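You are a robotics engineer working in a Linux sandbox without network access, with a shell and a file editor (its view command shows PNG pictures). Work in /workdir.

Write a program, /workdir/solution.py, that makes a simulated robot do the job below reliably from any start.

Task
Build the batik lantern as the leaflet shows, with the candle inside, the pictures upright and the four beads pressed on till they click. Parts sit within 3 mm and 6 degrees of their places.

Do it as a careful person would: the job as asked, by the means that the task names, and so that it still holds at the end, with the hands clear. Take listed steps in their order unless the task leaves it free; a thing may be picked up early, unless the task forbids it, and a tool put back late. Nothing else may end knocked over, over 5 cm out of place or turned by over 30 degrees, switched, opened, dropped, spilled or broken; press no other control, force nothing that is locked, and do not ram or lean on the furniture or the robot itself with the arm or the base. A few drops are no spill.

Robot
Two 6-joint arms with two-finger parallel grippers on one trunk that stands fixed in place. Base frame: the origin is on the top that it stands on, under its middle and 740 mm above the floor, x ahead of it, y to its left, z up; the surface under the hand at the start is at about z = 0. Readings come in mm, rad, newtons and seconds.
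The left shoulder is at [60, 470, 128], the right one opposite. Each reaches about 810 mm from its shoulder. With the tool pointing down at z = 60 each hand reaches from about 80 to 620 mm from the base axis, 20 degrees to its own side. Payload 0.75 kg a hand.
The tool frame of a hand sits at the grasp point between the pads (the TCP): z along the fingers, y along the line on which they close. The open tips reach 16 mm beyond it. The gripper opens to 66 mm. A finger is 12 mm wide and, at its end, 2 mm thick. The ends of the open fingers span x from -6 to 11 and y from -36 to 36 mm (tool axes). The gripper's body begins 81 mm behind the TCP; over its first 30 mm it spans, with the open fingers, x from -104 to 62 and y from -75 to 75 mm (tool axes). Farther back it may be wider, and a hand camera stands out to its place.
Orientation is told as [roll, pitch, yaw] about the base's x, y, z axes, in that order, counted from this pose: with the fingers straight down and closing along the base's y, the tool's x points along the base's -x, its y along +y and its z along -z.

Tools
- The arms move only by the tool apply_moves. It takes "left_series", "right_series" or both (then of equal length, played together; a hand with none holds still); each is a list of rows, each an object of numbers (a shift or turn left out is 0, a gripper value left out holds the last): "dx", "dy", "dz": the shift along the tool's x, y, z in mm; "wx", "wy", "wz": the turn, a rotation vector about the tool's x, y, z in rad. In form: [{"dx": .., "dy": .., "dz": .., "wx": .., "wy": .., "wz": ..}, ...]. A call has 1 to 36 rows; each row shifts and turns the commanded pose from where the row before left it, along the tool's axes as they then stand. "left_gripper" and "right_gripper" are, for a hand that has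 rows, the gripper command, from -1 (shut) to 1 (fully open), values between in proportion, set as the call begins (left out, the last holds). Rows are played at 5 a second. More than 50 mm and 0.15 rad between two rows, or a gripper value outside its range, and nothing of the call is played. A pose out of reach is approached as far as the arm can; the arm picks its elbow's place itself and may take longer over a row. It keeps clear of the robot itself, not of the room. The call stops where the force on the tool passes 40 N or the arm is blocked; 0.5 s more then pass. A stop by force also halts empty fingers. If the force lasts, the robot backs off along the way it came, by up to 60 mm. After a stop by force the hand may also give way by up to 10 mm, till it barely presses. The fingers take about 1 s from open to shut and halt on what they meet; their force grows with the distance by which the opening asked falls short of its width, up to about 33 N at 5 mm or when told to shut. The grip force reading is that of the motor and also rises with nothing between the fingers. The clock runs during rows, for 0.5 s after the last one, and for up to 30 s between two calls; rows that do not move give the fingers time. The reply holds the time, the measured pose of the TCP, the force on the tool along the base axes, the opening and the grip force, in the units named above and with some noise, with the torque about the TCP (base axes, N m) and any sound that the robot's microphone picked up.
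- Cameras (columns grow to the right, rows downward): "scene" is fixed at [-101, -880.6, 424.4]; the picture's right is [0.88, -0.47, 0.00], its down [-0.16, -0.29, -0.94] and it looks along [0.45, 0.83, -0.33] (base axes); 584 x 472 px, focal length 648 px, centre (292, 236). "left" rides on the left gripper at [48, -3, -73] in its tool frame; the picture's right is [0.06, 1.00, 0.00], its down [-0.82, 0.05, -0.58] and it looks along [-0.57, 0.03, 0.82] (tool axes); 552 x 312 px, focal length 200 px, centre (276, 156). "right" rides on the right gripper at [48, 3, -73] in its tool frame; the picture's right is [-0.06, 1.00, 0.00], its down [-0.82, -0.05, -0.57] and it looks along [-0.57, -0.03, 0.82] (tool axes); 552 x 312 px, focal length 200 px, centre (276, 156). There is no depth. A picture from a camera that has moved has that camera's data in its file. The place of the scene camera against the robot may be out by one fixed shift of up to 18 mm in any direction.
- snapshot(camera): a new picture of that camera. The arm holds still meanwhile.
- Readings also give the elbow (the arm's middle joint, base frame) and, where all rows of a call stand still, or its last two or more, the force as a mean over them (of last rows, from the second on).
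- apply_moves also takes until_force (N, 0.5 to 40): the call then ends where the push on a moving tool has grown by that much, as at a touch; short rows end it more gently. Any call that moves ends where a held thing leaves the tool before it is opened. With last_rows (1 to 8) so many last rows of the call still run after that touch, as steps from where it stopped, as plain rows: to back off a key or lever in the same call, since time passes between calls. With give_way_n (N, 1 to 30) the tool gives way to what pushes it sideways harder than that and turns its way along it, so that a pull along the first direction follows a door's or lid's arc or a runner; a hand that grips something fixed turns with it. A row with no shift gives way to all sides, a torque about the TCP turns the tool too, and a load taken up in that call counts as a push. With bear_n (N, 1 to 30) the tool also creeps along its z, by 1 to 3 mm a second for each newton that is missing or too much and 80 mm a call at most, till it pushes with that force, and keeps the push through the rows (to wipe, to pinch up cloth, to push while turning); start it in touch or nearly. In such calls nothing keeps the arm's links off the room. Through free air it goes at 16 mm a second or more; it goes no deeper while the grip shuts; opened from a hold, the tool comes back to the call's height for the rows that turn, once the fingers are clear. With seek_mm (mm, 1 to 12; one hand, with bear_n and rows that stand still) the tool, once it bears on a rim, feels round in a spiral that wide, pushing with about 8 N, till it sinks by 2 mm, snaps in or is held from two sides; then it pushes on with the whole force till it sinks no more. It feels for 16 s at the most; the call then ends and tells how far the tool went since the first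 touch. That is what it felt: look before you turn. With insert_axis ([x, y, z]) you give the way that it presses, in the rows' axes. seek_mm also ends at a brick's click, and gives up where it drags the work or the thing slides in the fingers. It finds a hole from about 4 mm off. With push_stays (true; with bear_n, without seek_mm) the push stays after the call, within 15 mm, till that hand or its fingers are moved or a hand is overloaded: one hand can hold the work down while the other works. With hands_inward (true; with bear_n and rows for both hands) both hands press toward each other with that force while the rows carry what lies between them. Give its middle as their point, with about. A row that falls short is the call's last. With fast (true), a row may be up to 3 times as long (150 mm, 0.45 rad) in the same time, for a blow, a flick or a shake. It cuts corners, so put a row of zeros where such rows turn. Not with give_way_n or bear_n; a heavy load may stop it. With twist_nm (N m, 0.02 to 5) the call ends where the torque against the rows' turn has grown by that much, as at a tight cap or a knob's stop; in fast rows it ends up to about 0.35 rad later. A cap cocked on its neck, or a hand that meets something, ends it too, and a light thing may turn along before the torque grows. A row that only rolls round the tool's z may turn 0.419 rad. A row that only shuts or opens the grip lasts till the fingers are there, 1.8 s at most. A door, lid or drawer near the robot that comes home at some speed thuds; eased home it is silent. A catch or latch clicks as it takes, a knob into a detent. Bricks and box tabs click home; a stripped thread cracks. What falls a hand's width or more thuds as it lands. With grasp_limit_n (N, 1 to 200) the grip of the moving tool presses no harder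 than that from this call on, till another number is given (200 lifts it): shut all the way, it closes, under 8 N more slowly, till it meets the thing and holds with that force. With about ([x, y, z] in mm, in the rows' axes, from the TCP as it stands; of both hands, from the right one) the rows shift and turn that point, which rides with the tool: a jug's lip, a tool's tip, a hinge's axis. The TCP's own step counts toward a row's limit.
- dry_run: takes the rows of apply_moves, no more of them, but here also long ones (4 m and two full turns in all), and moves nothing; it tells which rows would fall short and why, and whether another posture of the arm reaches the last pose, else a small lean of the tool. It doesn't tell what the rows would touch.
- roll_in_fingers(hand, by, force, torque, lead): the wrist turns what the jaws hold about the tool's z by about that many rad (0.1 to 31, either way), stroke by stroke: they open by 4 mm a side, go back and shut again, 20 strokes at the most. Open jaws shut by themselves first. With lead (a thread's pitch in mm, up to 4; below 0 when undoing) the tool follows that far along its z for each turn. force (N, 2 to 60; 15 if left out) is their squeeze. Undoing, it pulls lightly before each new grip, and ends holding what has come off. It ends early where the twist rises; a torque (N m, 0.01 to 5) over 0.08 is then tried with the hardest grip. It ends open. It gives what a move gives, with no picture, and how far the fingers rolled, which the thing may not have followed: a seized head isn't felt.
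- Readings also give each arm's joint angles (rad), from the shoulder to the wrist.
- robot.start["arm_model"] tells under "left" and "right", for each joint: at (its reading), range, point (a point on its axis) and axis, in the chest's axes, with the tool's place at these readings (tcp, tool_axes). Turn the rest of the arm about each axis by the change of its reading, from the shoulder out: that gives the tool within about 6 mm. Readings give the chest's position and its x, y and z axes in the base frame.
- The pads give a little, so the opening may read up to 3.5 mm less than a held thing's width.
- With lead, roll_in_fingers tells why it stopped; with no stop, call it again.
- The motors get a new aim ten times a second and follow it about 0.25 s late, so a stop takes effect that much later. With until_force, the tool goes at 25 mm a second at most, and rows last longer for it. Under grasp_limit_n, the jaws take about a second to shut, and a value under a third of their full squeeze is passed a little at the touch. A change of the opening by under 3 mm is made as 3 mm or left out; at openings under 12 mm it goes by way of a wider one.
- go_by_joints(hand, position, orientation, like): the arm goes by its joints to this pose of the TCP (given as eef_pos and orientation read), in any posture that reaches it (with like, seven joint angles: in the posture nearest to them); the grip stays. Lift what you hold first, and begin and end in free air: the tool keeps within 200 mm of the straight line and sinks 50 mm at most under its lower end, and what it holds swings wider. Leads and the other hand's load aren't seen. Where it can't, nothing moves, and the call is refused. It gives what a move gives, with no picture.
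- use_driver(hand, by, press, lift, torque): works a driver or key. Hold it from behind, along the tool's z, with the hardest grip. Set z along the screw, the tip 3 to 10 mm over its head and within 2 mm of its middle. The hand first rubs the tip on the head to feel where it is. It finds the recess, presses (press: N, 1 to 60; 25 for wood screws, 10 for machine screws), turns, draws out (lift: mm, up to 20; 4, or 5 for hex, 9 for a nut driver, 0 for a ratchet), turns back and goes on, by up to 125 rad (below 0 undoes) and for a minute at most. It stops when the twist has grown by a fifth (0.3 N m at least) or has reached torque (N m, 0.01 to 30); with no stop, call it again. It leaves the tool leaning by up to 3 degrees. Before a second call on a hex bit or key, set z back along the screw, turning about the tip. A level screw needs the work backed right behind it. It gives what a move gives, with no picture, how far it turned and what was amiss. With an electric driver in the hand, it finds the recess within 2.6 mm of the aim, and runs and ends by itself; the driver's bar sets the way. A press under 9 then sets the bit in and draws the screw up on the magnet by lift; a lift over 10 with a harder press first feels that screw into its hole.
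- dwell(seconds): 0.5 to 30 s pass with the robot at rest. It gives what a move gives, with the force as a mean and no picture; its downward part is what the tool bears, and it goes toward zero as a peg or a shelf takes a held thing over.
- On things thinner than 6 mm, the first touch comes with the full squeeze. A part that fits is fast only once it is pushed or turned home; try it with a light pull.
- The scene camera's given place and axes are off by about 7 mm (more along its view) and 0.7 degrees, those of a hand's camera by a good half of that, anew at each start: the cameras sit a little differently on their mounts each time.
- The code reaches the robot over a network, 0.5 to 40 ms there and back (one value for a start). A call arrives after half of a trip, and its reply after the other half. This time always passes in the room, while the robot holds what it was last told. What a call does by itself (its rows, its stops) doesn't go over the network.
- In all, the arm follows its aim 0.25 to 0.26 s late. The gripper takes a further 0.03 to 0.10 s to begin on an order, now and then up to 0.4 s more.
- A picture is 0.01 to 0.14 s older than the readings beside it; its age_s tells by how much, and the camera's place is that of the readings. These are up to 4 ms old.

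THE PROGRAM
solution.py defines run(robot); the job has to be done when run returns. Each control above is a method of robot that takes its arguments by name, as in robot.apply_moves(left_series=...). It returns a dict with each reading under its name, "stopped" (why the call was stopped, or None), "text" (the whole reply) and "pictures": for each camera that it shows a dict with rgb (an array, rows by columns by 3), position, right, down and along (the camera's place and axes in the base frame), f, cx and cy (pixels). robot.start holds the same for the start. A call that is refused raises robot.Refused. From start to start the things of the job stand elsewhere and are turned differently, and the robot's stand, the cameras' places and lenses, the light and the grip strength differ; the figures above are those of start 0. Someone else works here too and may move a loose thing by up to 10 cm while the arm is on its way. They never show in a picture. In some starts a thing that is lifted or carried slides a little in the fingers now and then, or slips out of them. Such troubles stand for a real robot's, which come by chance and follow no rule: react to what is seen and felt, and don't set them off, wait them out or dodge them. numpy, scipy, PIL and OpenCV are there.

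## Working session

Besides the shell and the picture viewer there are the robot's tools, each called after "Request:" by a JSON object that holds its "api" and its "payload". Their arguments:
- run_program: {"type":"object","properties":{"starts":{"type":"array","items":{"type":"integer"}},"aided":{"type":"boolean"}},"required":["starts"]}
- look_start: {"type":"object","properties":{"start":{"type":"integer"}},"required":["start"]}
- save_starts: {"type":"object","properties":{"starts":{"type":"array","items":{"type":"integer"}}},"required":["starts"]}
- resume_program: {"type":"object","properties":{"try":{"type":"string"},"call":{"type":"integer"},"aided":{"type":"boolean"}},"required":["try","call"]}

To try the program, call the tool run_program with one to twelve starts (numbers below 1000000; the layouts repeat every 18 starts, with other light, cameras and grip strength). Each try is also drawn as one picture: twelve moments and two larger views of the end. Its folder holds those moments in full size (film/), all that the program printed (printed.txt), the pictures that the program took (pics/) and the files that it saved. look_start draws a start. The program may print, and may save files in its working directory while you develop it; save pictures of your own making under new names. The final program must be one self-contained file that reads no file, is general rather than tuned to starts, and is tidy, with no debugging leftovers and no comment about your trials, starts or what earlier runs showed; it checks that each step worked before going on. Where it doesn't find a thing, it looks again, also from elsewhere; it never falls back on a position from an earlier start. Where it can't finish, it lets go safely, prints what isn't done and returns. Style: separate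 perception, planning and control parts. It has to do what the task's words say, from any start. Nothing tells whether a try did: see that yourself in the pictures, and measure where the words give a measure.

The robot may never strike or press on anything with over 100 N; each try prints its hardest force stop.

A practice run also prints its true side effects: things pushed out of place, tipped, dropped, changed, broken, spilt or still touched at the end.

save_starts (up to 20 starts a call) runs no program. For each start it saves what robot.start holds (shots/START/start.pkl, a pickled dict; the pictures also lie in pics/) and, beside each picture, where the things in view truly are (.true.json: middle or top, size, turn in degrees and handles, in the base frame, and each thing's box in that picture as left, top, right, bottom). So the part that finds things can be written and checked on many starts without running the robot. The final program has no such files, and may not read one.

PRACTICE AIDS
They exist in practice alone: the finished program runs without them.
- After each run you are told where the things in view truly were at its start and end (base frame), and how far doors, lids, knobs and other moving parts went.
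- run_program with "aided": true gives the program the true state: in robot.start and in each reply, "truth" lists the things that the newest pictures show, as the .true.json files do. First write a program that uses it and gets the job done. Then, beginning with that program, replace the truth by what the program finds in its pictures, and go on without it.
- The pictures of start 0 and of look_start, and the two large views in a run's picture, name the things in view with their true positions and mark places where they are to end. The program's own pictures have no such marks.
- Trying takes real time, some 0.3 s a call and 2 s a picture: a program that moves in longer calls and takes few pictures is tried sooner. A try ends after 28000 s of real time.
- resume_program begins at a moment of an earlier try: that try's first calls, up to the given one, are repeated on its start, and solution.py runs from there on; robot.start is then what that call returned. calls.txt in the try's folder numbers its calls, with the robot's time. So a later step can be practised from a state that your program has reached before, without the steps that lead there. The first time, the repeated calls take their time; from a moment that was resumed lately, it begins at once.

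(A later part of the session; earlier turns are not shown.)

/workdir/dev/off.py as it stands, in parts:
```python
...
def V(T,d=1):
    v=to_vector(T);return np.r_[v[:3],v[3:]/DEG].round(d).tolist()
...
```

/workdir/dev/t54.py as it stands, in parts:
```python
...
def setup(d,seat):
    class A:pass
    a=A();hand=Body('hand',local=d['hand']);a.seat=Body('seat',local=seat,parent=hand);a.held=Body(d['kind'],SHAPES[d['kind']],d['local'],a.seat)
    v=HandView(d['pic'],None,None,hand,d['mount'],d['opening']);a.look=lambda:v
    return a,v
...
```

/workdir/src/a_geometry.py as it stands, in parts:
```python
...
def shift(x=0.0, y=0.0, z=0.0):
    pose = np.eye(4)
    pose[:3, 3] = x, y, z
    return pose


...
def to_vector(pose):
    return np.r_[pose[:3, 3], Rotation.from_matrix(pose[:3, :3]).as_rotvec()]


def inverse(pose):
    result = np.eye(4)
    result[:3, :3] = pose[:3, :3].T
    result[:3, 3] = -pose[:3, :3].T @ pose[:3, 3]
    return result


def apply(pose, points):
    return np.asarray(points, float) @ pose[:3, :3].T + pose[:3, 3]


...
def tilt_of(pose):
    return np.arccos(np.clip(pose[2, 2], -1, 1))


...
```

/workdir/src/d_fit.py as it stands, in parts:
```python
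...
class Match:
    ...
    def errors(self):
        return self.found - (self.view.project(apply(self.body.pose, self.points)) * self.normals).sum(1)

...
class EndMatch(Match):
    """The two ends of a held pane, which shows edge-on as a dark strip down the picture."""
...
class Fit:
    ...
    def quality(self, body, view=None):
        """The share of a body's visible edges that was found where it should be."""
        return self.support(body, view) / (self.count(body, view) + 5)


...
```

```bash
cd /workdir && cat src/h_steps.py src/k_run.py
```

```text
# ======================================================================================
# Planning, part 2: which hand takes what, how, and where the lantern is built
# ======================================================================================

# The leaflet's steps after the base: each kind of part with its places on the base, in order.
STEPS = {
    "candle": [shift(z=FLOOR)],
    "post": SOCKETS,
    "flower pane": SLOTS[0::2],
    "fish pane": SLOTS[1::2],
    "roof": [shift(z=FLOOR + POST_SHOULDER)],
    "bead": [shift(*corner, FLOOR + POST_SHOULDER + ROOF_PLATE) for corner in CORNERS],
}
LANTERN = box_shape((-62, -62, 0), (62, 62, 147))
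APPROACH = 26.0
AWKWARD = 2.0
CARRYING = 0.4
FAILURE = 0.6


@dataclasses.dataclass
class Handling:
    """How a kind of part is taken and put."""
    holds: list         # poses of the hand in the part's axes
    turns: int          # by how many equal turns the part maps onto itself
    width: float        # between the fingers
    opening: float      # of the fingers as they come and go
    above: float        # how far the fingers must rise to be clear of it
    rim: float          # how far above its place it enters
    feet: np.ndarray    # the points of it that have to meet their holes
    pins: float = 0.0   # how much higher than that it has to pass between pins
    spare: list = ()    # holds that serve where there is no room for the usual ones
    odd: list = ()      # holds that serve only to draw it out of a corner, along the fingers
    thin: bool = False  # it turns in the fingers when a corner of it is pushed

    def gripped(self, opening):
        return abs(opening + 1 - self.width) < min(3, self.width / 2)


def holds(points, yaws, tilts):
    return [hand_pose(point, yaw * DEG, tilt * DEG) for point in points for yaw in yaws for tilt in tilts]


MIDDLE = np.zeros((1, 3))
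ODD_TILTS = [-36, -26, -14, 40, 50]
PIN = POST_LENGTH - POST_SHOULDER
PANE_HANDLING = Handling(holds([(0, 0, PANE_HEIGHT - 19)], [0], [5, 10]), 2, 4, 20, 21,
                         POST_SHOULDER + FLOOR - BASE_TOP, ring(rectangle(PANE_WIDTH, 0), 0), PIN,
                         spare=holds([(0, 0, PANE_HEIGHT - 17)], [0], [0, 15]), thin=True)
HANDLING = {
    "base": Handling(holds([(0, 41, 14), (0, -41, 14)], [0], [-12, 0, 12, 24]), 4, 43, 56, 10, 0, MIDDLE),
    "candle": Handling(holds([(0, 0, 21)], [0], [0, 12, 24, 34]), 16, 38, 54, 33, BASE_TOP - FLOOR, MIDDLE,
                       odd=holds([(0, 0, 19)], [0], ODD_TILTS)),
    "post": Handling(holds([(0, 0, 80)], [0, 90, 180, 270], [0, 8, 15]), 1, 20, 34, 58, BASE_TOP - FLOOR,
                     ring(rectangle(14, 14), 0)),
    "flower pane": PANE_HANDLING,
    "fish pane": PANE_HANDLING,
    "roof": Handling(holds([(0, 0, 36)], [0, 22, 45, 68], [0, 10, 20]), 4, 20, 38, 14, PIN, ring(CORNERS, 0),
                     odd=holds([(0, 0, 36)], [0, 22, 45, 68], [-12, 32])),
    "bead": Handling(holds([(0, 0, 10.5)], [0], [0, 12, 24, 34]), 16, 20, 36, 14, PIN - ROOF_PLATE, MIDDLE,
                     odd=holds([(0, 0, 10.5)], [0], ODD_TILTS)),
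}


@dataclasses.dataclass
class Move:
    """A way to bring a part from the pose in which it stands to a place; false if there is none."""
    cost: float = np.inf
    arm: object = None
    part: Body = None
    hold: np.ndarray = None
    pose: np.ndarray = None
    place: np.ndarray = None
    slanted: bool = False

    def __bool__(self):
        return bool(self.cost < np.inf)


def best_of(moves):
    return min(moves, key=lambda move: move.cost, default=Move())


def rise_from(pose, height, slanted=False):
    """The shift that raises a hand by a height, straight up or back along its fingers."""
    return height * (pose[:3, 2] / pose[2, 2] if slanted else UP)


def reach_for(arm, handling, hold, pose, height, obstacles, slanted=False):
    """The least trouble in coming down with a hold to a pose or an equal one, and that pose."""
    poses = np.array(quarter_turns(pose, handling.turns))
    costs = [trouble_at(arm.linkage, hand, rise_from(hand, height + APPROACH, slanted), handling.opening, obstacles)
             for hand in poses @ hold]
    return min(costs) + 0.25 * tilt_of(hold @ TOOL_DOWN), poses[int(np.argmin(costs))]


def moves_to(place, picks, obstacles):
    """For each part's picks, the best move to a place."""
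    puts = {}

    def finish(pick):
        handling, way = HANDLING[pick.part.name], (pick.arm, id(pick.hold))
        if way not in puts:
            puts[way] = reach_for(pick.arm, handling, pick.hold, place, handling.rim + handling.pins, obstacles)
        return dataclasses.replace(pick, cost=pick.cost + puts[way][0], place=puts[way][1])

    return [best_of(map(finish, ways)) for ways in picks]


def pair_up(places, picks, obstacles):
    """Gives places to parts so that all the moves cost least; the moves come in the places' order."""
    table = [moves_to(place, picks, obstacles) for place in places]
    costs = np.minimum([[move.cost for move in row] for row in table], 1e3)
    return [table[place][part] for place, part in zip(*linear_sum_assignment(costs))]


class Planner:
    def __init__(self, arms, bench):
        self.arms, self.bench = arms, bench
        self.failures = []

    def obstacles(self, *spared):
        return [body for body in self.bench.things + self.bench.fixtures if not set(body.chain()) & set(spared)]

    def picks(self, part, more=(), odd=False):
        """The ways in which the arms can take a part, as moves that have no place yet."""
        handling, obstacles = HANDLING[part.name], [*self.obstacles(part), *more]

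        def pick(arm, hold, slanted):
            x, y, _ = part.place - arm.linkage.shoulder
            pose = flat(*part.place[:2], np.arctan2(y, x)) if part.name in ROUND else part.pose
            cost, pose = reach_for(arm, handling, hold, pose, handling.above, obstacles, slanted)
            cost += FAILURE * sum(move.part is part and move.arm is arm and move.hold is hold for move in self.failures)
            return Move(cost, arm, part, hold, pose, slanted=slanted)

        def picks_with(choice, slanted=False):
            return list(filter(None, [pick(arm, hold, slanted) for arm in self.arms for hold in choice]))

        straight = picks_with(handling.holds) or picks_with(handling.spare)
        return straight + picks_with(handling.odd if odd else (), slanted=True)

    def next_move(self, parts, places):
        """The move to the first of these places, chosen so that the other parts can follow."""
        move = pair_up(places, [self.picks(part) for part in parts], self.obstacles(*parts))[0]
        if not move:
            raise Trouble(f"no hand can bring the {parts[0].name} to its place")
        return move

    def station(self):
        """The place for the base at which both racks' parts are most easily put in."""
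        base = self.bench.one("base")
        loose = [part for part in self.bench.all("roof", *ROUND) if self.picks(part, odd=True)]
        fixed = self.obstacles(base, *loose)
        picks = {kind: [self.picks(part) for part in self.bench.all(kind)] for kind in ("flower pane", "fish pane", "post")}
        floors = {kind: sum(best_of(ways).cost + 0.15 for ways in picks[kind]) for kind in picks}
        carry = [self.picks(base)]
        middle = np.mean([arm.linkage.shoulder for arm in self.arms], axis=0)
        grid = itertools.product((140, 125, 155, 170, 190, 115), (-35, -22, -48, -10, -62, 5), range(0, 90, 15))
        best, least = None, np.inf
        for pose in [flat(middle[0] + x, middle[1] + y, yaw * DEG) for x, y, yaw in grid] + [None]:
            cost = sum(floors.values()) + CARRYING * (pose is not None)
            station = base.pose if pose is None else pose
            room = clearance(apply(station, box_points(LANTERN)), fixed)
            cost += 10 / room if room > 8 else np.inf
            cost += CARRYING / 2 * sum(distance_to(Body("lantern", LANTERN, station), part.place) < 70 for part in loose)
            for kind in picks:
                if cost < least and picks[kind]:
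                    moves = pair_up([station @ place for place in STEPS[kind]], picks[kind], fixed)
                    cost += sum(move.cost for move in moves) - floors[kind]
            if cost < least and (pose is None or moves_to(station, carry, fixed)[0]):
                best, least = station, cost
        if best is None:
            raise Trouble("there is no place at which both hands can work on the lantern")
        return best

    def in_the_way(self, part, station):
        """Whether a loose part lies where the lantern will stand, or is hard to take when its turn comes."""
        lantern = Body("lantern", LANTERN, station)
        if clearance(apply(part.pose, box_points(part.shape)), [lantern]) < 14:
            return True
        return best_of(self.picks(part, [] if part.name == "candle" else [lantern])).cost > AWKWARD

    def move_aside(self, part, station):
        """The move that brings a part, held or not, to a free spot near by."""
        lantern = Body("lantern", LANTERN, station)
        obstacles = [*self.obstacles(part), lantern]
        picks = [Move(0, arm, part, arm.hold) for arm in self.arms if arm.held is part] or self.picks(part, odd=True)
        picks = [pick for pick in picks if pick.cost < best_of(picks).cost + 1]
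        spots = [flat(x, y, yaw_of(part.pose)) for x in range(150, 460, 25) for y in range(-375, 376, 25)
                 if all(np.hypot(*arm.linkage.shoulder[:2] - (x, y)) > 180 for arm in self.arms)]
        best = Move()
        for spot in sorted(spots, key=lambda spot: gap(spot, part.pose)[0]) if picks else []:
            if clearance(apply(spot, box_points(part.shape)), obstacles) > 22 and distance_to(lantern, spot[:3, 3]) > 100:
                best = best_of([best, *moves_to(spot, [picks], obstacles)])
                if best.cost < best_of(picks).cost + 0.55:
                    break
        return best

    def press(self, part, height):
        """The arm and its pose for pressing with shut fingertips on a point above a part's origin."""
        point, obstacles, ways = apply(part.pose, (0, 0, height)), self.obstacles(part), []
        for arm, yaw, tilt in itertools.product(self.arms, range(0, 360, 30), (0, 8)):
            pose = hand_pose(point, yaw * DEG, tilt * DEG) @ shift(*PAD - FINGERTIP)
            stretch = np.linalg.norm(point - arm.linkage.shoulder)
            cost = trouble_at(arm.linkage, pose, APPROACH * UP, 36, obstacles) + 0.1 * tilt + 0.008 * stretch
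            ways.append((cost + 0.1 * gap(arm.pose, pose)[1], arm, pose))
        cost, arm, pose = min(ways, key=lambda way: way[0])
        if cost == np.inf:
            raise Trouble(f"no hand can press on the {part.name}")
        return arm, inverse(part.pose) @ pose

    def lookout(self, arm, pose):
        """A pose beside the given one, from which the camera sees past a wide thing in the fingers."""
        sides = [shift(*side * 140 * unit(pose[:3, 1] * (1, 1, 0))) @ pose for side in (1, -1)]
        points = apply(inverse(arm.pose) @ arm.held.pose, box_points(arm.held.shape))
        obstacles = self.obstacles(arm.held)
        return min(sides, key=lambda side: trouble_at(arm.linkage, side, 0 * UP, 20, obstacles)
                   + 20 / max(clearance(apply(side, points), obstacles), 1e-3))

# ======================================================================================
# The job
# ======================================================================================

ATTEMPTS = 6


class Job:
    def __init__(self, robot):
        self.worker = Worker(robot)
        self.arms, self.bench, self.planner = self.worker.arms, self.worker.bench, self.worker.planner
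        self.move = None
        self.site = None

    def built(self, *kinds):
        return [part for part in self.bench.all(*kinds) if part.parent and part.parent.name == "base"]

    def open_places(self, kind):
        return [place for place in STEPS[kind] if all(gap(part.local, place)[0] > 10 for part in self.built(kind))]

    def loose_beads(self):
        return [bead for bead in self.built("bead") if bead not in self.worker.clicked]

    def persist(self, step, *arguments):
        """Tries a step till it works, putting things in order after each failure."""
        for attempt in range(ATTEMPTS):
            self.move = None
            try:
                return step(*arguments)
            except Trouble as trouble:
                print(f"Trouble: {trouble}.")
                if attempt == ATTEMPTS - 1:
                    raise
                self.recover(isinstance(trouble, Lost))

    def recover(self, lost):
        if self.move and not lost:
            self.planner.failures.append(self.move)
        self.free_hands(lost)

    def free_hands(self, search=False):
        """Lifts empty hands clear, and puts held parts back where they came from."""
        for arm in self.arms:
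            if not arm.held and arm.pose[2, 3] < 220:
                arm.relax()
                if self.move and arm is self.move.arm:
                    arm.grip(max(arm.opening, HANDLING[self.move.part.name].opening))
                    arm.slide(shift(*rise_from(arm.pose, 20, self.move.slanted)) @ arm.pose, free_below=TOUCHING)
                arm.slide(raised(arm.linkage, arm.pose, min(arm.pose[2, 3] + 70, 220)), free_below=TOUCHING)
        if search:
            self.worker.survey(self.bench.find_again)
        for arm in self.arms:
            if arm.held:
                self.worker.put_back(arm)

    def lay_down(self):
        """Sets what could not be put back on a free spot."""
        for arm in self.arms:
            move = arm.held and self.planner.move_aside(arm.held, self.bench.one("base").pose)
            if move:
                self.worker.set_down(arm, move.place)

    def take(self, move):
        self.move = move
        self.worker.take(move)

    def make_room(self, station, parts):
        for part in parts:
            move = self.planner.in_the_way(part, station) and self.planner.move_aside(part, station)
            if move:
                self.take(move)
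                self.worker.set_down(move.arm, move.place)

    def place_base(self):
        """Brings the base to where both hands reach it, its first two sockets the farthest from the posts."""
        station, base = self.planner.station(), self.bench.one("base")
        self.make_room(station, self.bench.all("roof", *ROUND))
        if gap(station, base.pose)[0] > 0:
            if clearance(apply(station, box_points(base.shape)), self.planner.obstacles(base)) < 4:
                raise Trouble("the place for the base is not free")
            self.take(self.planner.next_move([base], [station]))
            self.worker.set_down(self.move.arm, self.move.place)
        self.bench.calibration.release(base)
        self.site = base.place
        posts = self.bench.one("post rack").place
        base.local = max(quarter_turns(base.local), key=lambda pose: np.linalg.norm((pose @ SLOTS[0])[:3, 3] - posts))

    def add_part(self, kind):
        """Brings a part of this kind to the first place that is open."""
        base, places = self.bench.one("base"), self.open_places(kind)
        if not self.built(*STEPS) and np.linalg.norm(base.place - self.site) > 25:
            self.place_base()
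        parts = [part for part in self.bench.all(kind) if part.parent is not base]
        if not parts:
            raise Lost(f"no {kind} was found")
        if kind in ("roof", *ROUND):
            self.make_room(base.pose, parts)
        move = self.planner.next_move(parts, [base.pose @ place for place in places[:len(parts)]])
        local = inverse(base.pose) @ move.place
        self.take(move)
        self.worker.put_in(move.arm, base, local, HANDLING[kind].rim, HANDLING[kind].pins)

    def fasten(self, kind, count):
        """Sees to it that so many parts of a kind are in place, and that the beads have clicked."""
        while len(self.built(kind)) < count:
            self.add_part(kind)
        for bead in self.loose_beads():
            self.worker.press(bead)

    def build(self):
        for arm in self.arms:
            arm.slide(raised(arm.linkage, arm.pose, 280))
        self.worker.survey(self.bench.survey)
        self.persist(self.place_base)
        for kind, places in STEPS.items():
            for count in range(len(places)):
                self.persist(self.fasten, kind, count + 1)

    def not_done(self):
        lines = [f"{len(self.open_places(kind))} x {kind} not in place" for kind in STEPS if self.open_places(kind)]
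        return lines + ["a bead did not click"] * len(self.loose_beads())


def run(robot):
    job = Job(robot)
    try:
        job.build()
    except (Trouble, robot.Refused) as trouble:
        print(f"Stopped: {trouble}.")
    for step in (job.free_hands, job.lay_down, lambda: job.worker.park(*job.arms)):
        with contextlib.suppress(Trouble, robot.Refused):
            step()
    print("Not done: " + "; ".join(job.not_done()) if job.not_done() else "The lantern is built.")
```

```bash
cd /workdir && cat src/i_arm.py && cat dev/harness.py && cat dev/stats.py && cat dev/build.sh && cat dev/t27.py
```

```text
# ======================================================================================
# Control, part 1: one arm
# ======================================================================================

FULL_OPENING = 66.0
ROW_KEYS = ("dx", "dy", "dz", "wx", "wy", "wz")
MOST_ROWS = 36
TOUCHING = -np.inf
FRICTION_BAND = np.array([5, 14, 14, 4.5, 6, 5]) / 1000
FRICTION_BY_LOAD = np.array([0, 25, 0, 0, 0, 0]) / 1000
SMALLEST_STEP = np.array([0.5, 1.2, 1.2, 0.8, 0.8, 1]) / 1000


class Arm:
    """Moves one hand to true poses, allowing for the errors and the friction of its joints."""

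    def __init__(self, robot, side):
        self.robot, self.side = robot, side
        self.sign = 1 if side == "left" else -1
        self.linkage = Linkage(robot.start, side)
        self.seat = Body("seat", local=shift(*PAD))
        self.slack = np.eye(4)
        self.held = None
        self.home = None
        self.sounds = []
        self.read(robot.start)
        self.command = self.reading
        self.bias = np.zeros(6)
        picture = robot.start["pictures"][side]
        camera = from_axes([picture["right"], picture["down"], picture["along"]], picture["position"])
        self.mount = inverse(self.reading) @ camera
        self.mount_known = False

    def read(self, reply):
        self.reply = reply
        self.listen(reply)
        self.reading = shift(*reply[self.side + "_eef_pos"])
        self.reading[:3, :3] = Rotation.from_euler("xyz", reply[self.side + "_orientation"]).as_matrix()
        self.reading = self.reading @ TOOL_DOWN
        self.joints = self.linkage.joints(self.reading)
        self.opening = reply[self.side + "_opening"]
        self.correct(self.slack)

    def listen(self, reply):
        if reply.get("heard"):
            self.sounds.append(str(reply["heard"]))

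    def correct(self, slack):
        """Sets what the hand is known to be off from the linkage's reckoning, hereabouts."""
        self.slack = slack
        self.hand = self.seat.parent = Body("hand", local=slack @ self.linkage.true_pose(self.joints))

    @property
    def pose(self):
        return self.hand.local

    @property
    def push(self):
        """The force with which the hand seems to press down, friction included."""
        return self.reply.get(self.side + "_mean force", self.reply[self.side + "_contact_force"])[2]

    @property
    def hold(self):
        """The hand's pose in the axes of what it holds."""
        return inverse(self.held.pose) @ self.pose

    def joints_for(self, pose):
        return self.linkage.readings_for(inverse(self.slack) @ pose)

    def look(self):
        reply = self.robot.snapshot(camera=self.side)
        self.listen(reply)
        return HandView(reply["pictures"][self.side], self.linkage, self.joints, self.hand, self.mount, self.opening)

    def find_mount(self):
        """Measures how the camera sits on the hand from where the fingers show."""
        view = self.look()
        fingers, view.fingers = view.fingers, []
        fit = Fit([view], fingers, {view.camera: spread(4, 4, 0.4, 0.4)}, [], (24, 18, 14, 10, 6, 4, 3, 2))
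        if min(map(fit.quality, fingers)) < 0.8:
            return False
        self.mount = view.camera.local
        return True

    def play(self, aims, pause=1, pace=40.0, **options):
        """Runs the commanded pose through joint angles; tells whether it got to the end."""
        rows = []
        for aim in aims:
            first, last = self.command, self.linkage.pose(aim)
            distance, angle = gap(first, last)
            count = int(max(distance / pace, angle / 0.13)) + 1
            for k in range(count):
                pose = blend(first, last, (k + 1) / count)
                rows.append(dict(zip(ROW_KEYS, to_vector(inverse(self.command) @ pose).tolist())))
                self.command = pose
        rows += [{}] * pause
        for k in range(0, len(rows), MOST_ROWS):
            self.read(self.robot.apply_moves(**{self.side + "_series": rows[k:k + MOST_ROWS]}, **options))
            if self.reply["stopped"] or "out of reach" in self.reply["text"]:
                self.command, self.bias = self.reading, np.zeros(6)
                return False
        return True

    def follow(self, path, pause=2, free_below=np.inf, **options):
        """Goes through joint readings, each joint's aim leading it by as much as its friction takes.

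        Where it ends with less than a given push, the hand is free and what it misses is allowed for from then on.
        """
        before, lead = self.joints, self.linkage.joints(self.command) - self.joints
        origin, moved, aims = self.joints, np.zeros(6, bool), []
        for joints in path:
            step = joints - before
            moves = np.abs(step) > SMALLEST_STEP
            band = FRICTION_BAND + FRICTION_BY_LOAD * np.abs(self.linkage.twists(joints)[1])
            lead = np.where(moves, self.bias + np.sign(step) * band / 2, lead)
            before, moved = np.where(moves, joints, before), moved | moves
            aims.append(before + lead)
        arrived = self.play(aims, pause, **options)
        if arrived and self.push < free_below:
            trust = 1.0 if np.abs(self.joints - origin).max() > 0.1 else 0.7
            self.bias += trust * moved * np.clip(before - self.joints, -0.03, 0.03)
        return arrived

    def swing(self, *poses, **options):
        """Goes to poses by the straight way in joint angles."""
        path = [self.joints]
        for pose in poses:
            goal = self.joints_for(pose)
            path += list(np.linspace(path[-1], goal, int(np.abs(goal - path[-1]).max() / 0.07) + 2)[1:])
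        return self.follow(path[1:], **options)

    def slide(self, *poses, step=12.0, **options):
        """Goes to poses along straight lines."""
        path, first = [], self.pose
        for last in poses:
            distance, angle = gap(first, last)
            count = int(max(distance / step, angle * 200 / step)) + 1
            path += [self.joints_for(blend(first, last, (k + 1) / count)) for k in range(count)]
            first = last
        return self.follow(path, **options)

    def miss(self, pose, points):
        return np.linalg.norm(apply(pose, points) - apply(self.pose, points), axis=-1).max()

    def settle(self, pose, tolerance=1.0, points=(PAD,), tries=6):
        """Nudges the hand till these points of it are within tolerance of where a pose has them."""
        for _ in range(tries):
            if self.miss(pose, points) <= tolerance or not self.slide(pose, pause=4):
                break
        return self.miss(pose, points) <= tolerance

    def bear(self, pose, enough, steps=22):
        """Strives for a pose inside a thing, and so pushes harder step by step without bending aside."""
        bias = self.bias.copy()
        for _ in range(steps):
            if enough() or not self.slide(pose):
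                break
        self.bias = bias
        self.relax()

    def grip(self, opening, pause=5, **options):
        options[self.side + "_gripper"] = float(np.clip(2 * opening / FULL_OPENING - 1, -1, 1))
        self.play([], pause, **options)

    def relax(self):
        """Takes the push out of the hand, where it stands."""
        self.play([self.joints + self.bias], 2)
"""dev-only: runs the real program with tracing"""
import pickle,time,sys,traceback,copy,os
import load
from load import *
class Rec:
    def __init__(s,robot):s._r=robot;s.start=robot.start;s.items=[('start',{},robot.start)];s.Refused=robot.Refused;s.n=0;s.truth=robot.start.get('truth',[])
    def __getattr__(s,name):
        if name.startswith('_'):raise AttributeError(name)
        def f(**k):
            r=getattr(s._r,name)(**k);s.n+=1;q=dict(r)
            q['pictures']={c:{**p,'rgb':cv2.imencode('.png',p['rgb'])[1]} for c,p in r.get('pictures',{}).items()};s.items.append((name,k,q))
            if name=='snapshot':s.truth=r.get('truth',[])
            if r.get('heard'):log('HEARD',r['heard'])
            if r.get('stopped'):log('STOPPED',r['stopped'][:150])
            if 'out of reach' in r.get('text',''):log('OUT OF REACH')
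            return r
        return f
R=None;F=None;STATES={};JOB=None
def log(*a):print(R.n,*a,file=F,flush=True)
def V(T,d=1):
    v=to_vector(T);return np.r_[v[:3],v[3:]/DEG].round(d).tolist()
NM={'base':'lantern base','roof':'lantern roof','post':'grooved post','bead':'corner bead','candle':'battery candle'}
def true(b):
    c=apply(b.pose,(0,0,b.shape.boxes[:,1,2].max()/2));T=[t for t in R.truth if t['name']==NM.get(b.name,b.name)]
    if not T:return ''
    t=min(T,key=lambda t:np.linalg.norm(c-t['centre']));return 'err%s tilt%s'%((c-t['centre']).round().astype(int).tolist(),t['tilt'])
class Pk(pickle.Pickler):
    def persistent_id(s,o):
        if isinstance(o,Rec):return 'robot'
        if isinstance(o,Calibration):return 'cal'
        if isinstance(o,dict) and 'text' in o and 'stopped' in o:return 'reply'
        if isinstance(o,Shape):
            for k,v in SHAPES.items():
                if o is v:return k
def wrap_(cls,name,before=None,after=None):
    f=getattr(cls,name)
    def g(self,*a,**k):
        c=before(self,*a,**k) if before else None
        r=f(self,*a,**k)
        if after:after(self,r,c,*a,**k)
        return r
    setattr(cls,name,g)
import io
def state(self,r,c):
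    b=io.BytesIO();Pk(b).dump((JOB.arms,JOB.bench,JOB.worker.seats));STATES[R.n]=b.getvalue()
wrap_(Arm,'look',after=state)
def ini(self,r,c,robot):
    global JOB;JOB=self
wrap_(Job,'__init__',after=ini)
wrap_(Worker,'survey',after=lambda s,r,c,f:log('SURVEY missing',s.bench.missing(),[k.name for k in s.bench.fixtures][7:],[(b.name,V(b.pose,0)[:2],true(b)) for b in s.bench.things if b.parent is None],[(a.mount_known,(a.linkage.errors[:6]/DEG).round(1).tolist()) for a in s.arms]))
wrap_(Planner,'station',after=lambda s,r,c:log('STATION',V(r,0)))
wrap_(Worker,'take',lambda s,m:log('TAKE',m.part.name,m.arm.side,'cost %.1f'%m.cost,'tilt %.0f'%(tilt_of(m.hold@TOOL_DOWN)/DEG),V(m.pose,0)[:2],'->',V(m.place,0)[:2]),lambda s,r,c,m:log('  taken',V(m.arm.seat.local),m.arm.opening))
wrap_(Worker,'look_at',lambda s,a,b,*x,**k:inverse(a.pose)@b.pose,lambda s,f,c,a,b,*x,**k:log('    look',b.name,'q %.2f %.2f n %d'%(f.quality(b),f.quality(b.chain()[-1]),f.count(b.chain()[-1])),'moved',V(inverse(c)@inverse(a.pose)@b.pose),true(b)))
def seat_after(s,v,c,a):
    m=Match(v,a.held,[*s.bench.things,*v.fingers],2);log('    seat',V(a.seat.local),'q %.2f n %d'%(m.support()/(len(m.points)+5),len(m.points)),true(a.held))
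wrap_(Worker,'look_at_seat',after=seat_after)
wrap_(Worker,'align',lambda *a:R.n,lambda s,r,c,a,m,aim,*l:len(l)>1 and log('   aligned',r,R.n-c,V(inverse(m.pose@aim)@a.held.pose)))
def low_b(s,a,place,rim,fp,*_):
    s.tr=[];f=a.slide
    def g(*x,**k):
        r=f(*x,**k);s.tr.append((*V(inverse(place)@a.held.pose)[:3],round(a.push,1))) if a.held else 0;return r
    a.slide=g
def low_a(s,r,c,a,place,rim,fp,*_):
    del a.slide;log('   LOWER',a.held.name,'h %.1f'%r,'free %.1f'%fp,s.tr)
_lower=Worker.lower
def lower(s,a,*x,**k):
    low_b(s,a,*x)
    try:r=_lower(s,a,*x,**k)
    except Exception:
        del a.slide;raise
    low_a(s,r,0,a,*x);return r
Worker.lower=lower
wrap_(Worker,'press',lambda s,b:R.n,lambda s,r,c,b:log('  PRESS',True,[(x[2].get('left_mean force',[0]*3)[2],x[2].get('right_mean force',[0]*3)[2]) for x in R.items[c+1:] if x[0]!='snapshot'][-12:]))
wrap_(Worker,'regrip',lambda s,a:log('TROUBLE REGRIP',V(a.seat.local)))
def tr(s,lost):log('TROUBLE',traceback.format_exc().strip().split('\n')[-1])
wrap_(Job,'recover',tr)
def go(robot):
    global R,F;R=Rec(robot);F=open('trace.txt','w');t=time.time()
    try:load.run(R)
    except BaseException:log(traceback.format_exc());raise
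    finally:
        log('END',JOB.not_done(),'cpu %d wall %d'%(time.process_time(),time.time()-t));pickle.dump(R.items,open('log.pkl','wb'));pickle.dump(STATES,open('states.pkl','wb'))
if os.path.exists('/workdir/dev/force.txt'):
    # exercise rare paths of the program itself
    _sv=Bench.survey
    def sv(s,views):
        _sv(s,views);p=s.all('post')
        if 0:s._f=1;p[1].local=p[1].local@turn(z=np.pi/2);log('FORCED post turn')
    Bench.survey=sv
    _pi=Worker.put_in
    def pi(s,arm,*a):
        if 'pane' in arm.held.name and getattr(s,'_n',0)<2:
            s._n=getattr(s,'_n',0)+1;s.look_at_seat(arm);s.regrip(arm)
        return _pi(s,arm,*a)
    Worker.put_in=pi
import sys,glob,re,collections
for f in sorted(glob.glob('/workdir/runs/%s_start*/trace.txt'%sys.argv[1]),key=lambda f:int(f.split('start')[1].split('/')[0])):
    o=[];L=open(f).read().split('\n');qmin=1
    for l in L:
        w=l.split()
        if len(w)<2:continue
        if w[1]=='LOWER':
            h=float(re.search(r' h (\S+)',l)[1]);k=l.split('LOWER ')[1].split(' h ')[0]
            if h>(5.5 if k=='bead' else 4):o.append('%s:miss-%s(%.0f)'%(w[0],k,h))
        if w[1]=='aligned' and w[2]=='False':o.append(w[0]+':shifted')
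        if w[1]=='aligned' and int(w[3])>16:o.append(w[0]+':long%s'%w[3])
        if w[1] in('TROUBLE','STOPPED','OUT'):o.append(w[0]+':'+' '.join(w[1:])[:70].replace('TROUBLE load.',''))
        if w[1]=='HEARD' and w[2]!='snap':o.append(w[0]+':'+w[2])
        if w[1]=='look':
            q=re.search(r'q (\S+) (\S+)',l)
            if float(q[2])<0.6:o.append('%s:q%s'%(w[0],q[2]))
        if w[1]=='seat':
            q=float(re.search(r' q (\S+)',l)[1])
            if q<0.55:o.append('%s:seatq%s'%(w[0],q))
        if w[1]=='END':o.append(' '.join(w[:-4]))
    print(f.split('/')[-2],' | '.join(o))
#!/bin/bash
# build.sh final | dev
cd /workdir
if [ "$1" = dev ]; then cp dev/x_dev_solution.py solution.py; else
python - <<'PY'
import glob
parts=[open(f).read().strip('\n') for f in sorted(glob.glob('/workdir/src/*.py'))]
open('/workdir/solution.py','w').write('\n\n\n'.join(parts)+'\n')
PY
fi
wc -l solution.py
"""the real Job with kinematic stand-ins for the hands; args: seed starts"""
from sim import *
import load
class Fake:
    def __init__(s,arms,B,rng):
        s.arms,s.bench,s.planner,s.rng=arms,B,Planner(arms,B),rng;s.o=[];s.moved=set();s.clicked=set()
        for a in arms:s.at(a,mirrored(a,*REST))
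    def at(s,a,p):a.joints=a.linkage.readings_for(p);a.correct(np.eye(4))
    def travel(s,arm,goal,pause=0):
        points=hand_points(round(arm.opening))
        if arm.held:points=np.vstack([points,apply(inverse(arm.hold),box_points(arm.held.shape))])
        try:route(arm.linkage,arm.pose,goal,points,s.planner.obstacles(arm.held))
        except Trouble:
            s.o.append('NOWAY %s %s'%(V(arm.pose)[:3],V(goal)[:3]));raise
        s.at(arm,goal)
    park,come,put_back=Worker.park,Worker.come,Worker.put_back
    def survey(s,f):pass
    def take(s,m):
        a,p,H=m.arm,m.part,HANDLING[m.part.name];p.pose=m.pose;a.home=p.parent,p.local;a.opening=H.opening
        s.come(a,shift(z=H.above+APPROACH)@p.pose@m.hold)
        if s.rng and p.parent is None and p not in s.moved and p.name!='base':
            s.moved.add(p);old=p.local
            for _ in range(50):
                p.local=shift(*s.rng.uniform(40,100)*heading(s.rng.uniform(0,7)))@old
                if clearance(apply(p.pose,box_points(p.shape)),s.planner.obstacles(p))>15 and p.place[0]>20:s.o.append('MOVED %s'%V(p.pose)[:2]);raise Lost('moved')
            p.local=old
        s.at(a,p.pose@m.hold);a.held=p;p.attach(a.seat);a.opening=H.width;s.at(a,shift(z=32)@a.pose)
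        s.o.append('%s%s %.1f t%.0f'%(p.name[:2],a.side[0].upper(),m.cost,tilt_of(m.hold@TOOL_DOWN)/DEG))
    def put(s,a,parent,local,rise):
        p=a.held;H=HANDLING[p.name];place=local if parent is None else parent.pose@local;hold=a.hold
        if p.name=='roof' and parent:s.come(a,s.planner.lookout(a,shift(z=rise+APPROACH)@place@hold))
        else:s.come(a,shift(z=rise+APPROACH)@place@hold)
        p.parent,p.local,a.held,a.opening=parent,local,None,H.opening;s.at(a,shift(z=H.above+20)@place@hold)
    def set_down(s,a,place):s.put(a,None,place,0);s.o[-1]+='>%s'%V(place)[:2]
    def put_in(s,a,mark,local,rim,pins=0):s.put(a,mark,local,rim+pins)
    def press(s,b):
        s.clicked.add(b)
        a,hold=s.planner.press(b,18);s.come(a,shift(z=16)@b.pose@hold);return True
Arm.relax=Arm.grip=lambda *a,**k:0
def slide(a,p,**k):a.joints=a.linkage.readings_for(p);a.correct(np.eye(4))
Arm.slide=slide
load.print=lambda *a:W.o.append(str(a[0])) if 'moved' not in a[0] else 0
seed=int(sys.argv[1])
for s in map(int,sys.argv[2:]):
    arms,B=world(s);t=time.time();W=Fake(arms,B,seed and np.random.default_rng(seed*100+s));load.Worker=lambda r:W
    J=Job(None)
    try:J.build()
    except Trouble as e:W.o.append('STOP '+str(e))
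    bad=[o for o in W.o if o[:2] in('NO','ST','Tr') or o[2] in 'LR' and float(o.split()[1])>1.6]
    print(s,'%ds'%(time.time()-t),V(B.one('base').pose)[[0,1,5]],len(W.o),' | '.join(W.o if any(o[:2]=='ST' for o in W.o) else bad),flush=True)
```

```bash
cd /workdir && cat src/a_geometry.py src/e_search.py src/g_bench.py
```

```text
import contextlib
import dataclasses
import functools
import itertools

import cv2
import numpy as np
from scipy.optimize import linear_sum_assignment
from scipy.spatial import ConvexHull
from scipy.spatial.transform import Rotation


class Trouble(Exception):
    """A step did not work."""


class Lost(Trouble):
    """A thing is not where it was."""


# ======================================================================================
# Geometry: poses are 4 x 4 matrices, lengths are in mm and angles in rad.
# ======================================================================================

DEG = np.pi / 180
UP = np.array([0.0, 0.0, 1.0])
TOOL_DOWN = np.diag([-1.0, 1.0, -1.0, 1.0])


def shift(x=0.0, y=0.0, z=0.0):
    pose = np.eye(4)
    pose[:3, 3] = x, y, z
    return pose


def turn(x=0.0, y=0.0, z=0.0):
    """The pose that turns by the rotation vector (x, y, z)."""
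    pose = np.eye(4)
    pose[:3, :3] = cv2.Rodrigues(np.array([x, y, z], float))[0]
    return pose


def from_vector(v):
    return shift(*v[:3]) @ turn(*v[3:])


def to_vector(pose):
    return np.r_[pose[:3, 3], Rotation.from_matrix(pose[:3, :3]).as_rotvec()]


def inverse(pose):
    result = np.eye(4)
    result[:3, :3] = pose[:3, :3].T
    result[:3, 3] = -pose[:3, :3].T @ pose[:3, 3]
    return result


def apply(pose, points):
    return np.asarray(points, float) @ pose[:3, :3].T + pose[:3, 3]


def from_axes(axes, origin):
    pose = shift(*origin)
    pose[:3, :3] = Rotation.from_matrix(np.array(axes, float).T).as_matrix()
    return pose


def flat(x, y, yaw=0.0, z=0.0):
    return shift(x, y, z) @ turn(z=yaw)


def yaw_of(pose):
    return np.arctan2(pose[1, 0] - pose[0, 1], pose[0, 0] + pose[1, 1])


def tilt_of(pose):
    return np.arccos(np.clip(pose[2, 2], -1, 1))


def wrap(angle, period=2 * np.pi):
    return (angle + period / 2) % period - period / 2


def unit(v):
    v = np.asarray(v, float)
    return v / np.maximum(np.linalg.norm(v, axis=-1, keepdims=True), 1e-12)


def heading(angle):
    return np.array([np.cos(angle), np.sin(angle), 0.0])


def gap(a, b):
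    """Distance and angle between two poses."""
    v = to_vector(inverse(a) @ b)
    return np.linalg.norm(v[:3]), np.linalg.norm(v[3:])


def blend(a, b, share):
    return a @ from_vector(share * to_vector(inverse(a) @ b))

# ======================================================================================
# Perception, part 3: the search for things on the table, by their colours seen from above
# ======================================================================================

CELL = 3.0
MAP_X, MAP_Y = np.arange(-75, 720, CELL), np.arange(-660, 660, CELL)
WOODEN = (PLY, WOOD, END_GRAIN)


def square_frame(length, width, band):
    return [rectangle(length + 2 * band, width + 2 * band), rectangle(length + 8, width + 8)]


# Per kind: the range of turns to try, and layers. A layer gives materials, a height,
# and outlines between which these materials do and do not show.
TEMPLATES = {
    "base": (90, [((ORANGE,), BASE_TOP, [rectangle(116, 116), circle(22)], square_frame(124, 124, 20)),
                  ((ORANGE,), BASE_TOP, [circle(36), circle(22)], [circle(14)])]),
    "roof": (90, [((ORANGE,), ROOF_PLATE, [rectangle(112, 112), rectangle(60, 60)], square_frame(120, 120, 20)),
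                  ((RED, YELLOW), 14, [rectangle(40, 40)], square_frame(60, 60, 24))]),
    "post rack": (180, [(WOODEN, 16, [rectangle(204, 46)], square_frame(210, 52, 20)),
                        ((WOOD,), 75, [rectangle(14, 14, centre=p[:2, 3]) for p in POST_PLACES],
                         [rectangle(240, 90), rectangle(200, 40)])]),
    "pane rack": (180, [(WOODEN + (PINK, BLUE), 24, [rectangle(194, 84)], square_frame(200, 90, 20)),
                        ((PINK, BLUE, YELLOW), 65, [rectangle(52, 9, centre=p[:2, 3]) for p in PANE_PLACES],
                         square_frame(190, 110, 20))]),
    "candle": (0, [((CREAM, YELLOW, ORANGE), 30, [circle(16)], [circle(40), circle(26)])]),
    "bead": (0, [((RED,), 11, [circle(7.5)], [circle(26), circle(17)])]),
    "leaflet": (70, [((PAPER,), 0, [rectangle(30, 400, centre=(18, 0))], [rectangle(30, 400, centre=(-18, 0))]),
                     ((TABLE,), 0, [rectangle(20, 30, centre=(15, y)) for y in (-232, 232)],
                      [rectangle(20, 30, centre=(15, y)) for y in (-190, 190)])]),
}


class Plan:
    """Maps of the table, put together from views."""

    def __init__(self, views):
        self.views, self.maps = views, {}

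    def map(self, stuffs, height):
        """For each cell, how much it looks like these materials at that height, and how well it was seen."""
        if (stuffs, height) not in self.maps:
            points = np.stack(np.broadcast_arrays(MAP_X[None], MAP_Y[:, None], height), -1)
            total, weight = 0.0, 0.0
            for view in self.views:
                seen = apply(inverse(view.camera.pose), points)
                likeness = np.max([view.likeness(stuff) for stuff in stuffs], axis=0)
                layers = cv2.remap(np.dstack([likeness * view.clear, view.clear]),
                                   view.pixels(seen).astype(np.float32), None, cv2.INTER_LINEAR)
                closeness = (seen[..., 2] > 30) * (350 / np.linalg.norm(seen, axis=-1)) ** 3
                total, weight = total + closeness * layers[..., 0], weight + closeness * layers[..., 1]
            self.maps[stuffs, height] = ((total - 0.4 * weight) / (weight + 0.02)).astype(np.float32)
        return self.maps[stuffs, height]

    @staticmethod
    def stencil(outlines, yaw, half):
        image = np.zeros((2 * half + 1,) * 2, np.uint8)
        corners = [apply(turn(z=yaw), ring(outline, 0))[:, :2] / CELL + half for outline in outlines]
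        cv2.fillPoly(image, [np.round(16 * c).astype(np.int32) for c in corners], 1, shift=4)
        return image.astype(np.float32) / image.sum()

    def find(self, kind, count=1, least=0.3):
        """The likeliest poses of a kind of thing, the best first."""
        span, layers = TEMPLATES[kind]
        yaws = np.arange(-span / 2, span / 2 + 1, 5) * DEG
        half = int(max(np.linalg.norm(o, axis=1).max() for layer in layers for o in layer[2] + layer[3]) / CELL) + 1
        best, best_yaw = np.full((2, len(MAP_Y), len(MAP_X)), -1.0)
        for yaw in yaws:
            score = sum(cv2.filter2D(self.map(stuffs, height), -1,
                                     self.stencil(shows, yaw, half) - self.stencil(lacks, yaw, half),
                                     borderType=cv2.BORDER_CONSTANT)
                        for stuffs, height, shows, lacks in layers) / len(layers)
            best_yaw[score > best] = yaw
            best = np.maximum(best, score)
        found = []
        while len(found) < count and best.max() > least:
            row, column = np.unravel_index(best.argmax(), best.shape)
            found.append(flat(MAP_X[column], MAP_Y[row], best_yaw[row, column]))
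            cv2.circle(best, (int(column), int(row)), int(0.7 * half), -1, -1)
        return found

# ======================================================================================
# Perception, part 5: the things on the bench
# ======================================================================================

WIDE = (10, 8, 6, 4, 2.5, 2)
NEAR = (5, 3.5, 2.5, 2)
GOOD_FIT = 0.62
LEAFLET_LEAN = 20 * DEG
ROUND = ("candle", "bead")
HOLDERS = {"base": SOCKETS + SLOTS, "post rack": POST_PLACES, "pane rack": PANE_PLACES}
COUNTS = {"base": 1, "candle": 1, "post": 4, "flower pane": 2, "fish pane": 2, "roof": 1, "bead": 4}


def quarter_turns(pose, count=4):
    return [pose @ turn(z=2 * np.pi * k / count) for k in range(count)]


def distance_to(body, points):
    """How far points are from the boxes round a body's blocks; below zero inside them."""
    local = apply(inverse(body.pose), points)
    distances = []
    for low, high in body.shape.boxes:
        x, y, z = np.maximum(low - local, local - high).T
        deepest = np.maximum(np.maximum(x, y), z)
        distances.append(np.where(deepest < 0, deepest, np.sqrt(sum(np.maximum(k, 0) ** 2 for k in (x, y, z)))))
    return np.min(distances, axis=0)


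class Bench:
    """Knows where everything is."""

    def __init__(self, linkages):
        self.calibration = Calibration(linkages)
        self.things = []
        feet = [(POLE_FOOT, (0, 0))] + [(ARM_FOOT, linkage.shoulder[:2]) for linkage in linkages]
        self.fixtures = [Body("foot", shape, flat(*place, yaw)) for shape, place in feet for yaw in (0, np.pi / 4)]
        self.fixtures.append(Body("pole", POLE, POLE_POSE))

    def add(self, kind, local, parent=None):
        self.things.append(Body(kind, SHAPES[kind], local, parent))
        return self.things[-1]

    def all(self, *kinds):
        return [thing for thing in self.things if thing.name in kinds]

    def one(self, kind):
        if not self.all(kind):
            raise Trouble(f"the {kind} was not found")
        return self.all(kind)[0]

    def family(self, body):
        return [thing for thing in self.things if body in thing.chain()]

    @staticmethod
    def drop(body):
        """The body is taken to stand on the table, under where it was."""
        body.parent, body.local = None, flat(*body.place[:2], yaw_of(body.pose))

    def sight(self, view, body, leeway, reaches=NEAR):
        """The sighting of a standing thing in one view, or None if it does not show well there."""
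        seen = apply(inverse(view.camera.pose), body.place)
        if seen[2] < 30 or not view.inside(view.pixels(seen), -60):
            return None
        before = body.local
        fit = Fit([view], self.family(body), {body: leeway}, self.things, reaches)
        least = 8 if body.name in ROUND else 60
        sighting = Sighting(view, body, fit) if fit.quality(body) > GOOD_FIT and fit.support(body) > least else None
        body.local = before
        return sighting

    def calibrate(self, views, widths=(30, 10, 5, 4)):
        self.calibration.solve(widths)
        for view in views:
            view.reckon()

    def sight_all(self, views, bodies, leeway, reaches=NEAR):
        sightings = [s for s in self.calibration.sightings if s.body not in bodies or s.view not in map(id, views)]
        sightings += filter(None, [self.sight(view, body, leeway, reaches) for view in views for body in bodies])
        self.calibration.sightings = sightings
        self.calibrate(views)

    def find_plates(self, views):
        """Finds the base and the roof in single views, as the arms' errors are still unknown."""
        for view in views:
            plan = Plan([view])
            for kind in ("base", "roof"):
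                for pose in plan.find(kind, least=0.45):
                    known = self.all(kind)
                    body = known[0] if known else self.add(kind, pose)
                    before = body.local
                    body.local = min(quarter_turns(pose), key=lambda p: gap(p, before)[1])
                    sighting = self.sight(view, body, spread(25, 25, 5, 10), WIDE)
                    body.local = before
                    if sighting and sighting.quality > 0.68:
                        self.calibration.sightings.append(sighting)
                    elif not known:
                        self.things.remove(body)
        self.calibrate(views, (100, 30, 10, 5, 4))

    def find_racks(self, views):
        plan = Plan(views)
        for pose in [] if self.all("post rack") else plan.find("post rack"):
            rack = self.add("post rack", pose)
            for place in POST_PLACES:
                self.add("post", place, rack)
        for pose in [] if self.all("pane rack") else plan.find("pane rack"):
            rack = self.add("pane rack", pose)
            for place in PANE_PLACES:
                self.add("flower pane", place, rack)
            self.tell_panes(views)

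    def tell_panes(self, views):
        """The two panes that show most pink and least blue are those with flowers."""
        panes = self.all("flower pane", "fish pane")
        window = np.array([(x, 0, z) for x in np.linspace(-22, 22, 5) for z in np.linspace(30, 85, 5)])
        pinkness = np.zeros(len(panes))
        for view in views:
            contrast = view.likeness(PINK) - view.likeness(BLUE)
            for k, pane in enumerate(panes):
                points = apply(pane.pose, window)
                pixels = view.project(points)
                others = [thing for thing in self.things if thing is not pane] + view.fingers
                shown = view.inside(pixels) & ~hidden(points, view.camera.place, others)
                pinkness[k] += contrast[tuple(pixels[shown].round().astype(int).T[::-1])].sum()
        for rank, k in enumerate(np.argsort(pinkness)):
            panes[k].name = "fish pane" if rank < 2 else "flower pane"
            panes[k].shape = SHAPES[panes[k].name]

    def tell_grooves(self, views, post, favour=0.0):
        """Turns a post's model to where its grooves show, with some favour for how it stands; tells if it did."""
        scores, poses = [], quarter_turns(post.local)
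        for post.local in poses:
            score = 0.0 if scores else favour
            for view in views:
                before = post.local
                fit = Fit([view], [post], {post: spread(1.5, 1, 0.5, 1)}, self.things, (3, 2))
                score += fit.support(post) - 0.6 * fit.count(post)
                post.local = before
            scores.append(score)
        post.local = poses[int(np.argmax(scores))]
        return np.argmax(scores) > 0

    def find_leaflet(self, views):
        self.fixtures = [body for body in self.fixtures if body.name != "leaflet"]
        for pose in Plan(views).find("leaflet"):
            self.fixtures.append(Body("leaflet", box_shape((0, -215, 0), (100, 215, 285)), pose @ turn(y=LEAFLET_LEAN)))

    def find_small(self, views, kind, wanted):
        """Adds things of a small kind till there are as many as wanted."""
        for pose in Plan(views).find(kind, 12, 0.2):
            others = self.things + self.fixtures
            if len(self.all(kind)) < wanted and min(distance_to(other, pose[:3, 3] + 5 * UP) for other in others) > 6:
                body = self.add(kind, pose)
                sightings = list(filter(None, [self.sight(view, body, spread(4, 1)) for view in views]))
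                if len(sightings) >= min(2, len(views)):
                    self.calibration.sightings += sightings
                else:
                    self.things.remove(body)
        self.calibrate(views, (10, 4))

    def shows(self, views, body):
        sightings = list(filter(None, [self.sight(view, body, spread(5, 2, 1, 2), WIDE) for view in views]))
        return sightings if len(sightings) >= 2 else []

    def find_in_holder(self, views, part):
        """A post or a pane that was lost may stand in the socket or slot that was nearest."""
        seats = [(holder, local) for holder in self.all(*HOLDERS)
                 for place in HOLDERS[holder.name] for local in quarter_turns(place)]
        part.parent, part.local = min(seats, key=lambda seat: np.dot(gap(seat[0].pose @ seat[1], part.pose), (1, 50)))
        if not self.shows(views, part):
            self.things.remove(part)

    def find_again(self, views):
        """Looks for the standing things where they were, then elsewhere; small ones are found anew."""
        standing = [thing for thing in self.things if thing.parent is None]
        for body in [thing for thing in standing if thing.name in TEMPLATES]:
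            self.calibration.release(body)
            before, sightings = body.local, self.shows(views, body)
            if not sightings and body.name in ROUND:
                self.things.remove(body)
            elif not sightings:
                for pose in Plan(views).find(body.name, 4, 0.15):
                    equals = quarter_turns(pose, 2 if "rack" in body.name else 4)
                    body.local = min(equals, key=lambda equal: gap(equal, before)[1])
                    sightings = self.shows(views, body)
                    if sightings:
                        break
                else:
                    body.local = before
            self.calibration.sightings += sightings
        self.calibrate(views, (10, 4))
        for part in [thing for thing in standing if thing.name not in TEMPLATES]:
            self.find_in_holder(views, part)
        self.find_small(views, "candle", 1)
        self.find_small(views, "bead", 4)

    def missing(self):
        return [kind for kind, count in COUNTS.items() if len(self.all(kind)) < count]

    def survey(self, views):
        """Finds what is still missing in views that cover the table."""
        self.find_plates(views)
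        self.find_racks(views)
        marks = self.all("base", "roof", "post rack", "pane rack")
        self.sight_all(views, marks, spread(10, 5, 2, 3), WIDE)
        for post in self.all("post"):
            self.tell_grooves(sorted(views, key=lambda v: np.linalg.norm(v.camera.place - post.place))[:6], post)
        self.sight_all(views, marks, spread(3, 2, 1, 1))
        self.find_leaflet(views)
        self.find_small(views, "candle", 1)
        self.find_small(views, "bead", 4)
```

```bash
cd /workdir/dev && cat > t59.py <<'EOF'
from t54 import *
P=dict(x=1,z=6,p=2.0,tx=1.5,tp=4.0,reach=(40,20,8,2))
LOW={}
def lows(run):
    if run not in LOW:LOW[run]=[int(l.split()[0]) for l in open('/workdir/runs/%s/trace.txt'%run) if ' LOWER ' in l]
    return LOW[run]
def seat_pane(a,v,regrip,touched):
    lee=np.array([12,0,1.5,0,.3*DEG,0]) if regrip else np.array([P['tx' if touched else 'x'],0,P['z'],0,P['tp' if touched else 'p']*DEG,0])
    Fit([v],[a.held],{a.seat:np.array([0,.5,0,DEG,0,1.5*DEG])},[],NEAR)
    f=Fit([v],[a.held],{a.seat:lee},[],P['reach'],match=EndMatch)
    g=Fit([v],[a.held],{a.seat:np.array([0,.5,0,DEG,0,1.5*DEG])},[],NEAR)
    return f.matches[0].trust.min(),g.quality(a.held)
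def run(label,show=False):
    E=[];J=[];Q=[];seen=set()
    for seq in S:
        seat=seq[0]['seat'];regrip=seq[0]['run'][:3]=='039' and np.allclose(seat,shift(*PAD));k=0;n0=seq[0]['n']
        for d in seq:
            touched=any(n0<=n<d['n'] for n in lows(d['run']));n0=d['n']
            a,v=setup(d,seat);q=seat_pane(a,v,regrip,touched);regrip=False;Q.append(q[1])
            J.append(to_vector(inverse(seat)@a.seat.local));seat=a.seat.local
            if d['off'] is None or (d['run']=='034_start17' and d['n']>400):continue
            Pp=a.held.pose;e=(apply(Pp,(0,0,52))-d['truth']['centre']-d['off']*(1,1,0))@Pp[:3,:3]
            E.append((*e,tilt_of(Pp)/DEG-d['truth']['tilt']))
            if show and k<1 and (abs(e[0])>2.8 or abs(e[2])>2.5 or abs(E[-1][3])>2):k+=1;print('   ',d['run'],d['n'],touched,np.round(E[-1],1),V(seat),d['truth']['tilt'],'%d %.2f'%q,EndMatch(v,a.held,[],1).errors())
    E=np.array(E);J=np.abs(J)*(1,1,1,57,57,57)
    print(label,'mean',E.mean(0),'rms',np.sqrt((E**2).mean(0)),'>2.5:',(abs(E)>2.5).sum(0),'of',len(E),'jitter',np.median(J,0),np.percentile(J,90,0),np.percentile(Q,[.5,1,2,10,50],0).T,flush=True)
if __name__=='__main__':
  for w in sys.argv[1:]:
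    P.update(eval('dict(%s)'%w.strip('!')));run(w,'!' in w)
EOF
export OMP_NUM_THREADS=1 OPENBLAS_NUM_THREADS=1; (python t59.py 'p=2,tp=2,tx=1' 'p=.7,tp=6,tx=1.5' > /tmp/a.txt &  python t59.py 'p=.3,x=.4,tp=6,tx=1.5!' > /tmp/b.txt; wait); cat /tmp/a.txt /tmp/b.txt
```

```text
p=2,tp=2,tx=1 mean [-0.39  0.04  0.17  0.13] rms [1.17 0.65 3.03 1.36] >2.5: [ 9  1  6 10] of 425 jitter [0.03 0.02 0.16 0.05 0.09 0.03] [0.29 0.16 1.7  0.24 1.2  0.15] [0.58 0.64 0.67 0.72 0.79]
p=.7,tp=6,tx=1.5 mean [-0.58  0.07  0.33 -0.07] rms [1.64 0.71 2.43 2.03] >2.5: [22  2 16 11] of 425 jitter [0.04 0.03 0.13 0.05 0.04 0.03] [0.93 0.19 1.71 0.28 0.66 0.15] [0.5  0.55 0.62 0.71 0.78]
    034_start35 259 False [-0.   0.6  3.2 -0.2] [3.7, 0.1, 13.5, 0.3, -0.2, 0.1] 1 10 0.83 [ 0.   23.29]
    035_start23 351 False [-1.9 -0.5  2.7  0.8] [5.0, -0.0, 9.9, -0.2, 0.7, 0.1] 0 10 0.82 [0.1  0.01]
    035_start24 407 False [-0.2 -0.5  4.7  0.4] [4.0, 0.2, 8.7, 0.6, -0.1, -0.1] 1 0 0.77 [1.06 0.22]
    035_start26 390 False [-3.3  0.1  2.6 -2.9] [4.0, 0.2, 15.1, -0.9, 0.0, 0.4] 4 0 0.81 [-13.63  -0.  ]
    039_start11 414 False [ -6.8  -0.4 -14.2 -14.7] [-1.2, -0.4, 23.7, -0.0, -6.3, 0.4] 22 10 0.50 [ -6.42 -18.2 ]
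    039_start11 436 False [-12.5   1.3   3.8 -19.8] [-2.6, -0.0, 3.8, -0.0, -0.1, 0.2] 20 10 0.52 [-26.44   0.03]
    039_start11 460 False [-5.   0.3  3.2 -9.6] [-14.3, -0.0, 5.0, -0.0, -0.1, 0.2] 10 10 0.64 [-22.51   0.02]
    039_start11 543 False [-12.7  -0.9   4.9 -15.5] [0.6, -0.5, 5.2, 1.8, -0.1, 0.4] 19 10 0.63 [-26.1   -0.01]
p=.3,x=.4,tp=6,tx=1.5! mean [-0.59  0.05  0.34 -0.12] rms [1.67 0.66 2.35 2.08] >2.5: [16  1 13  9] of 425 jitter [0.07 0.02 0.18 0.06 0.05 0.03] [0.8  0.15 1.45 0.25 0.57 0.14] [0.54 0.58 0.63 0.72 0.79]
```

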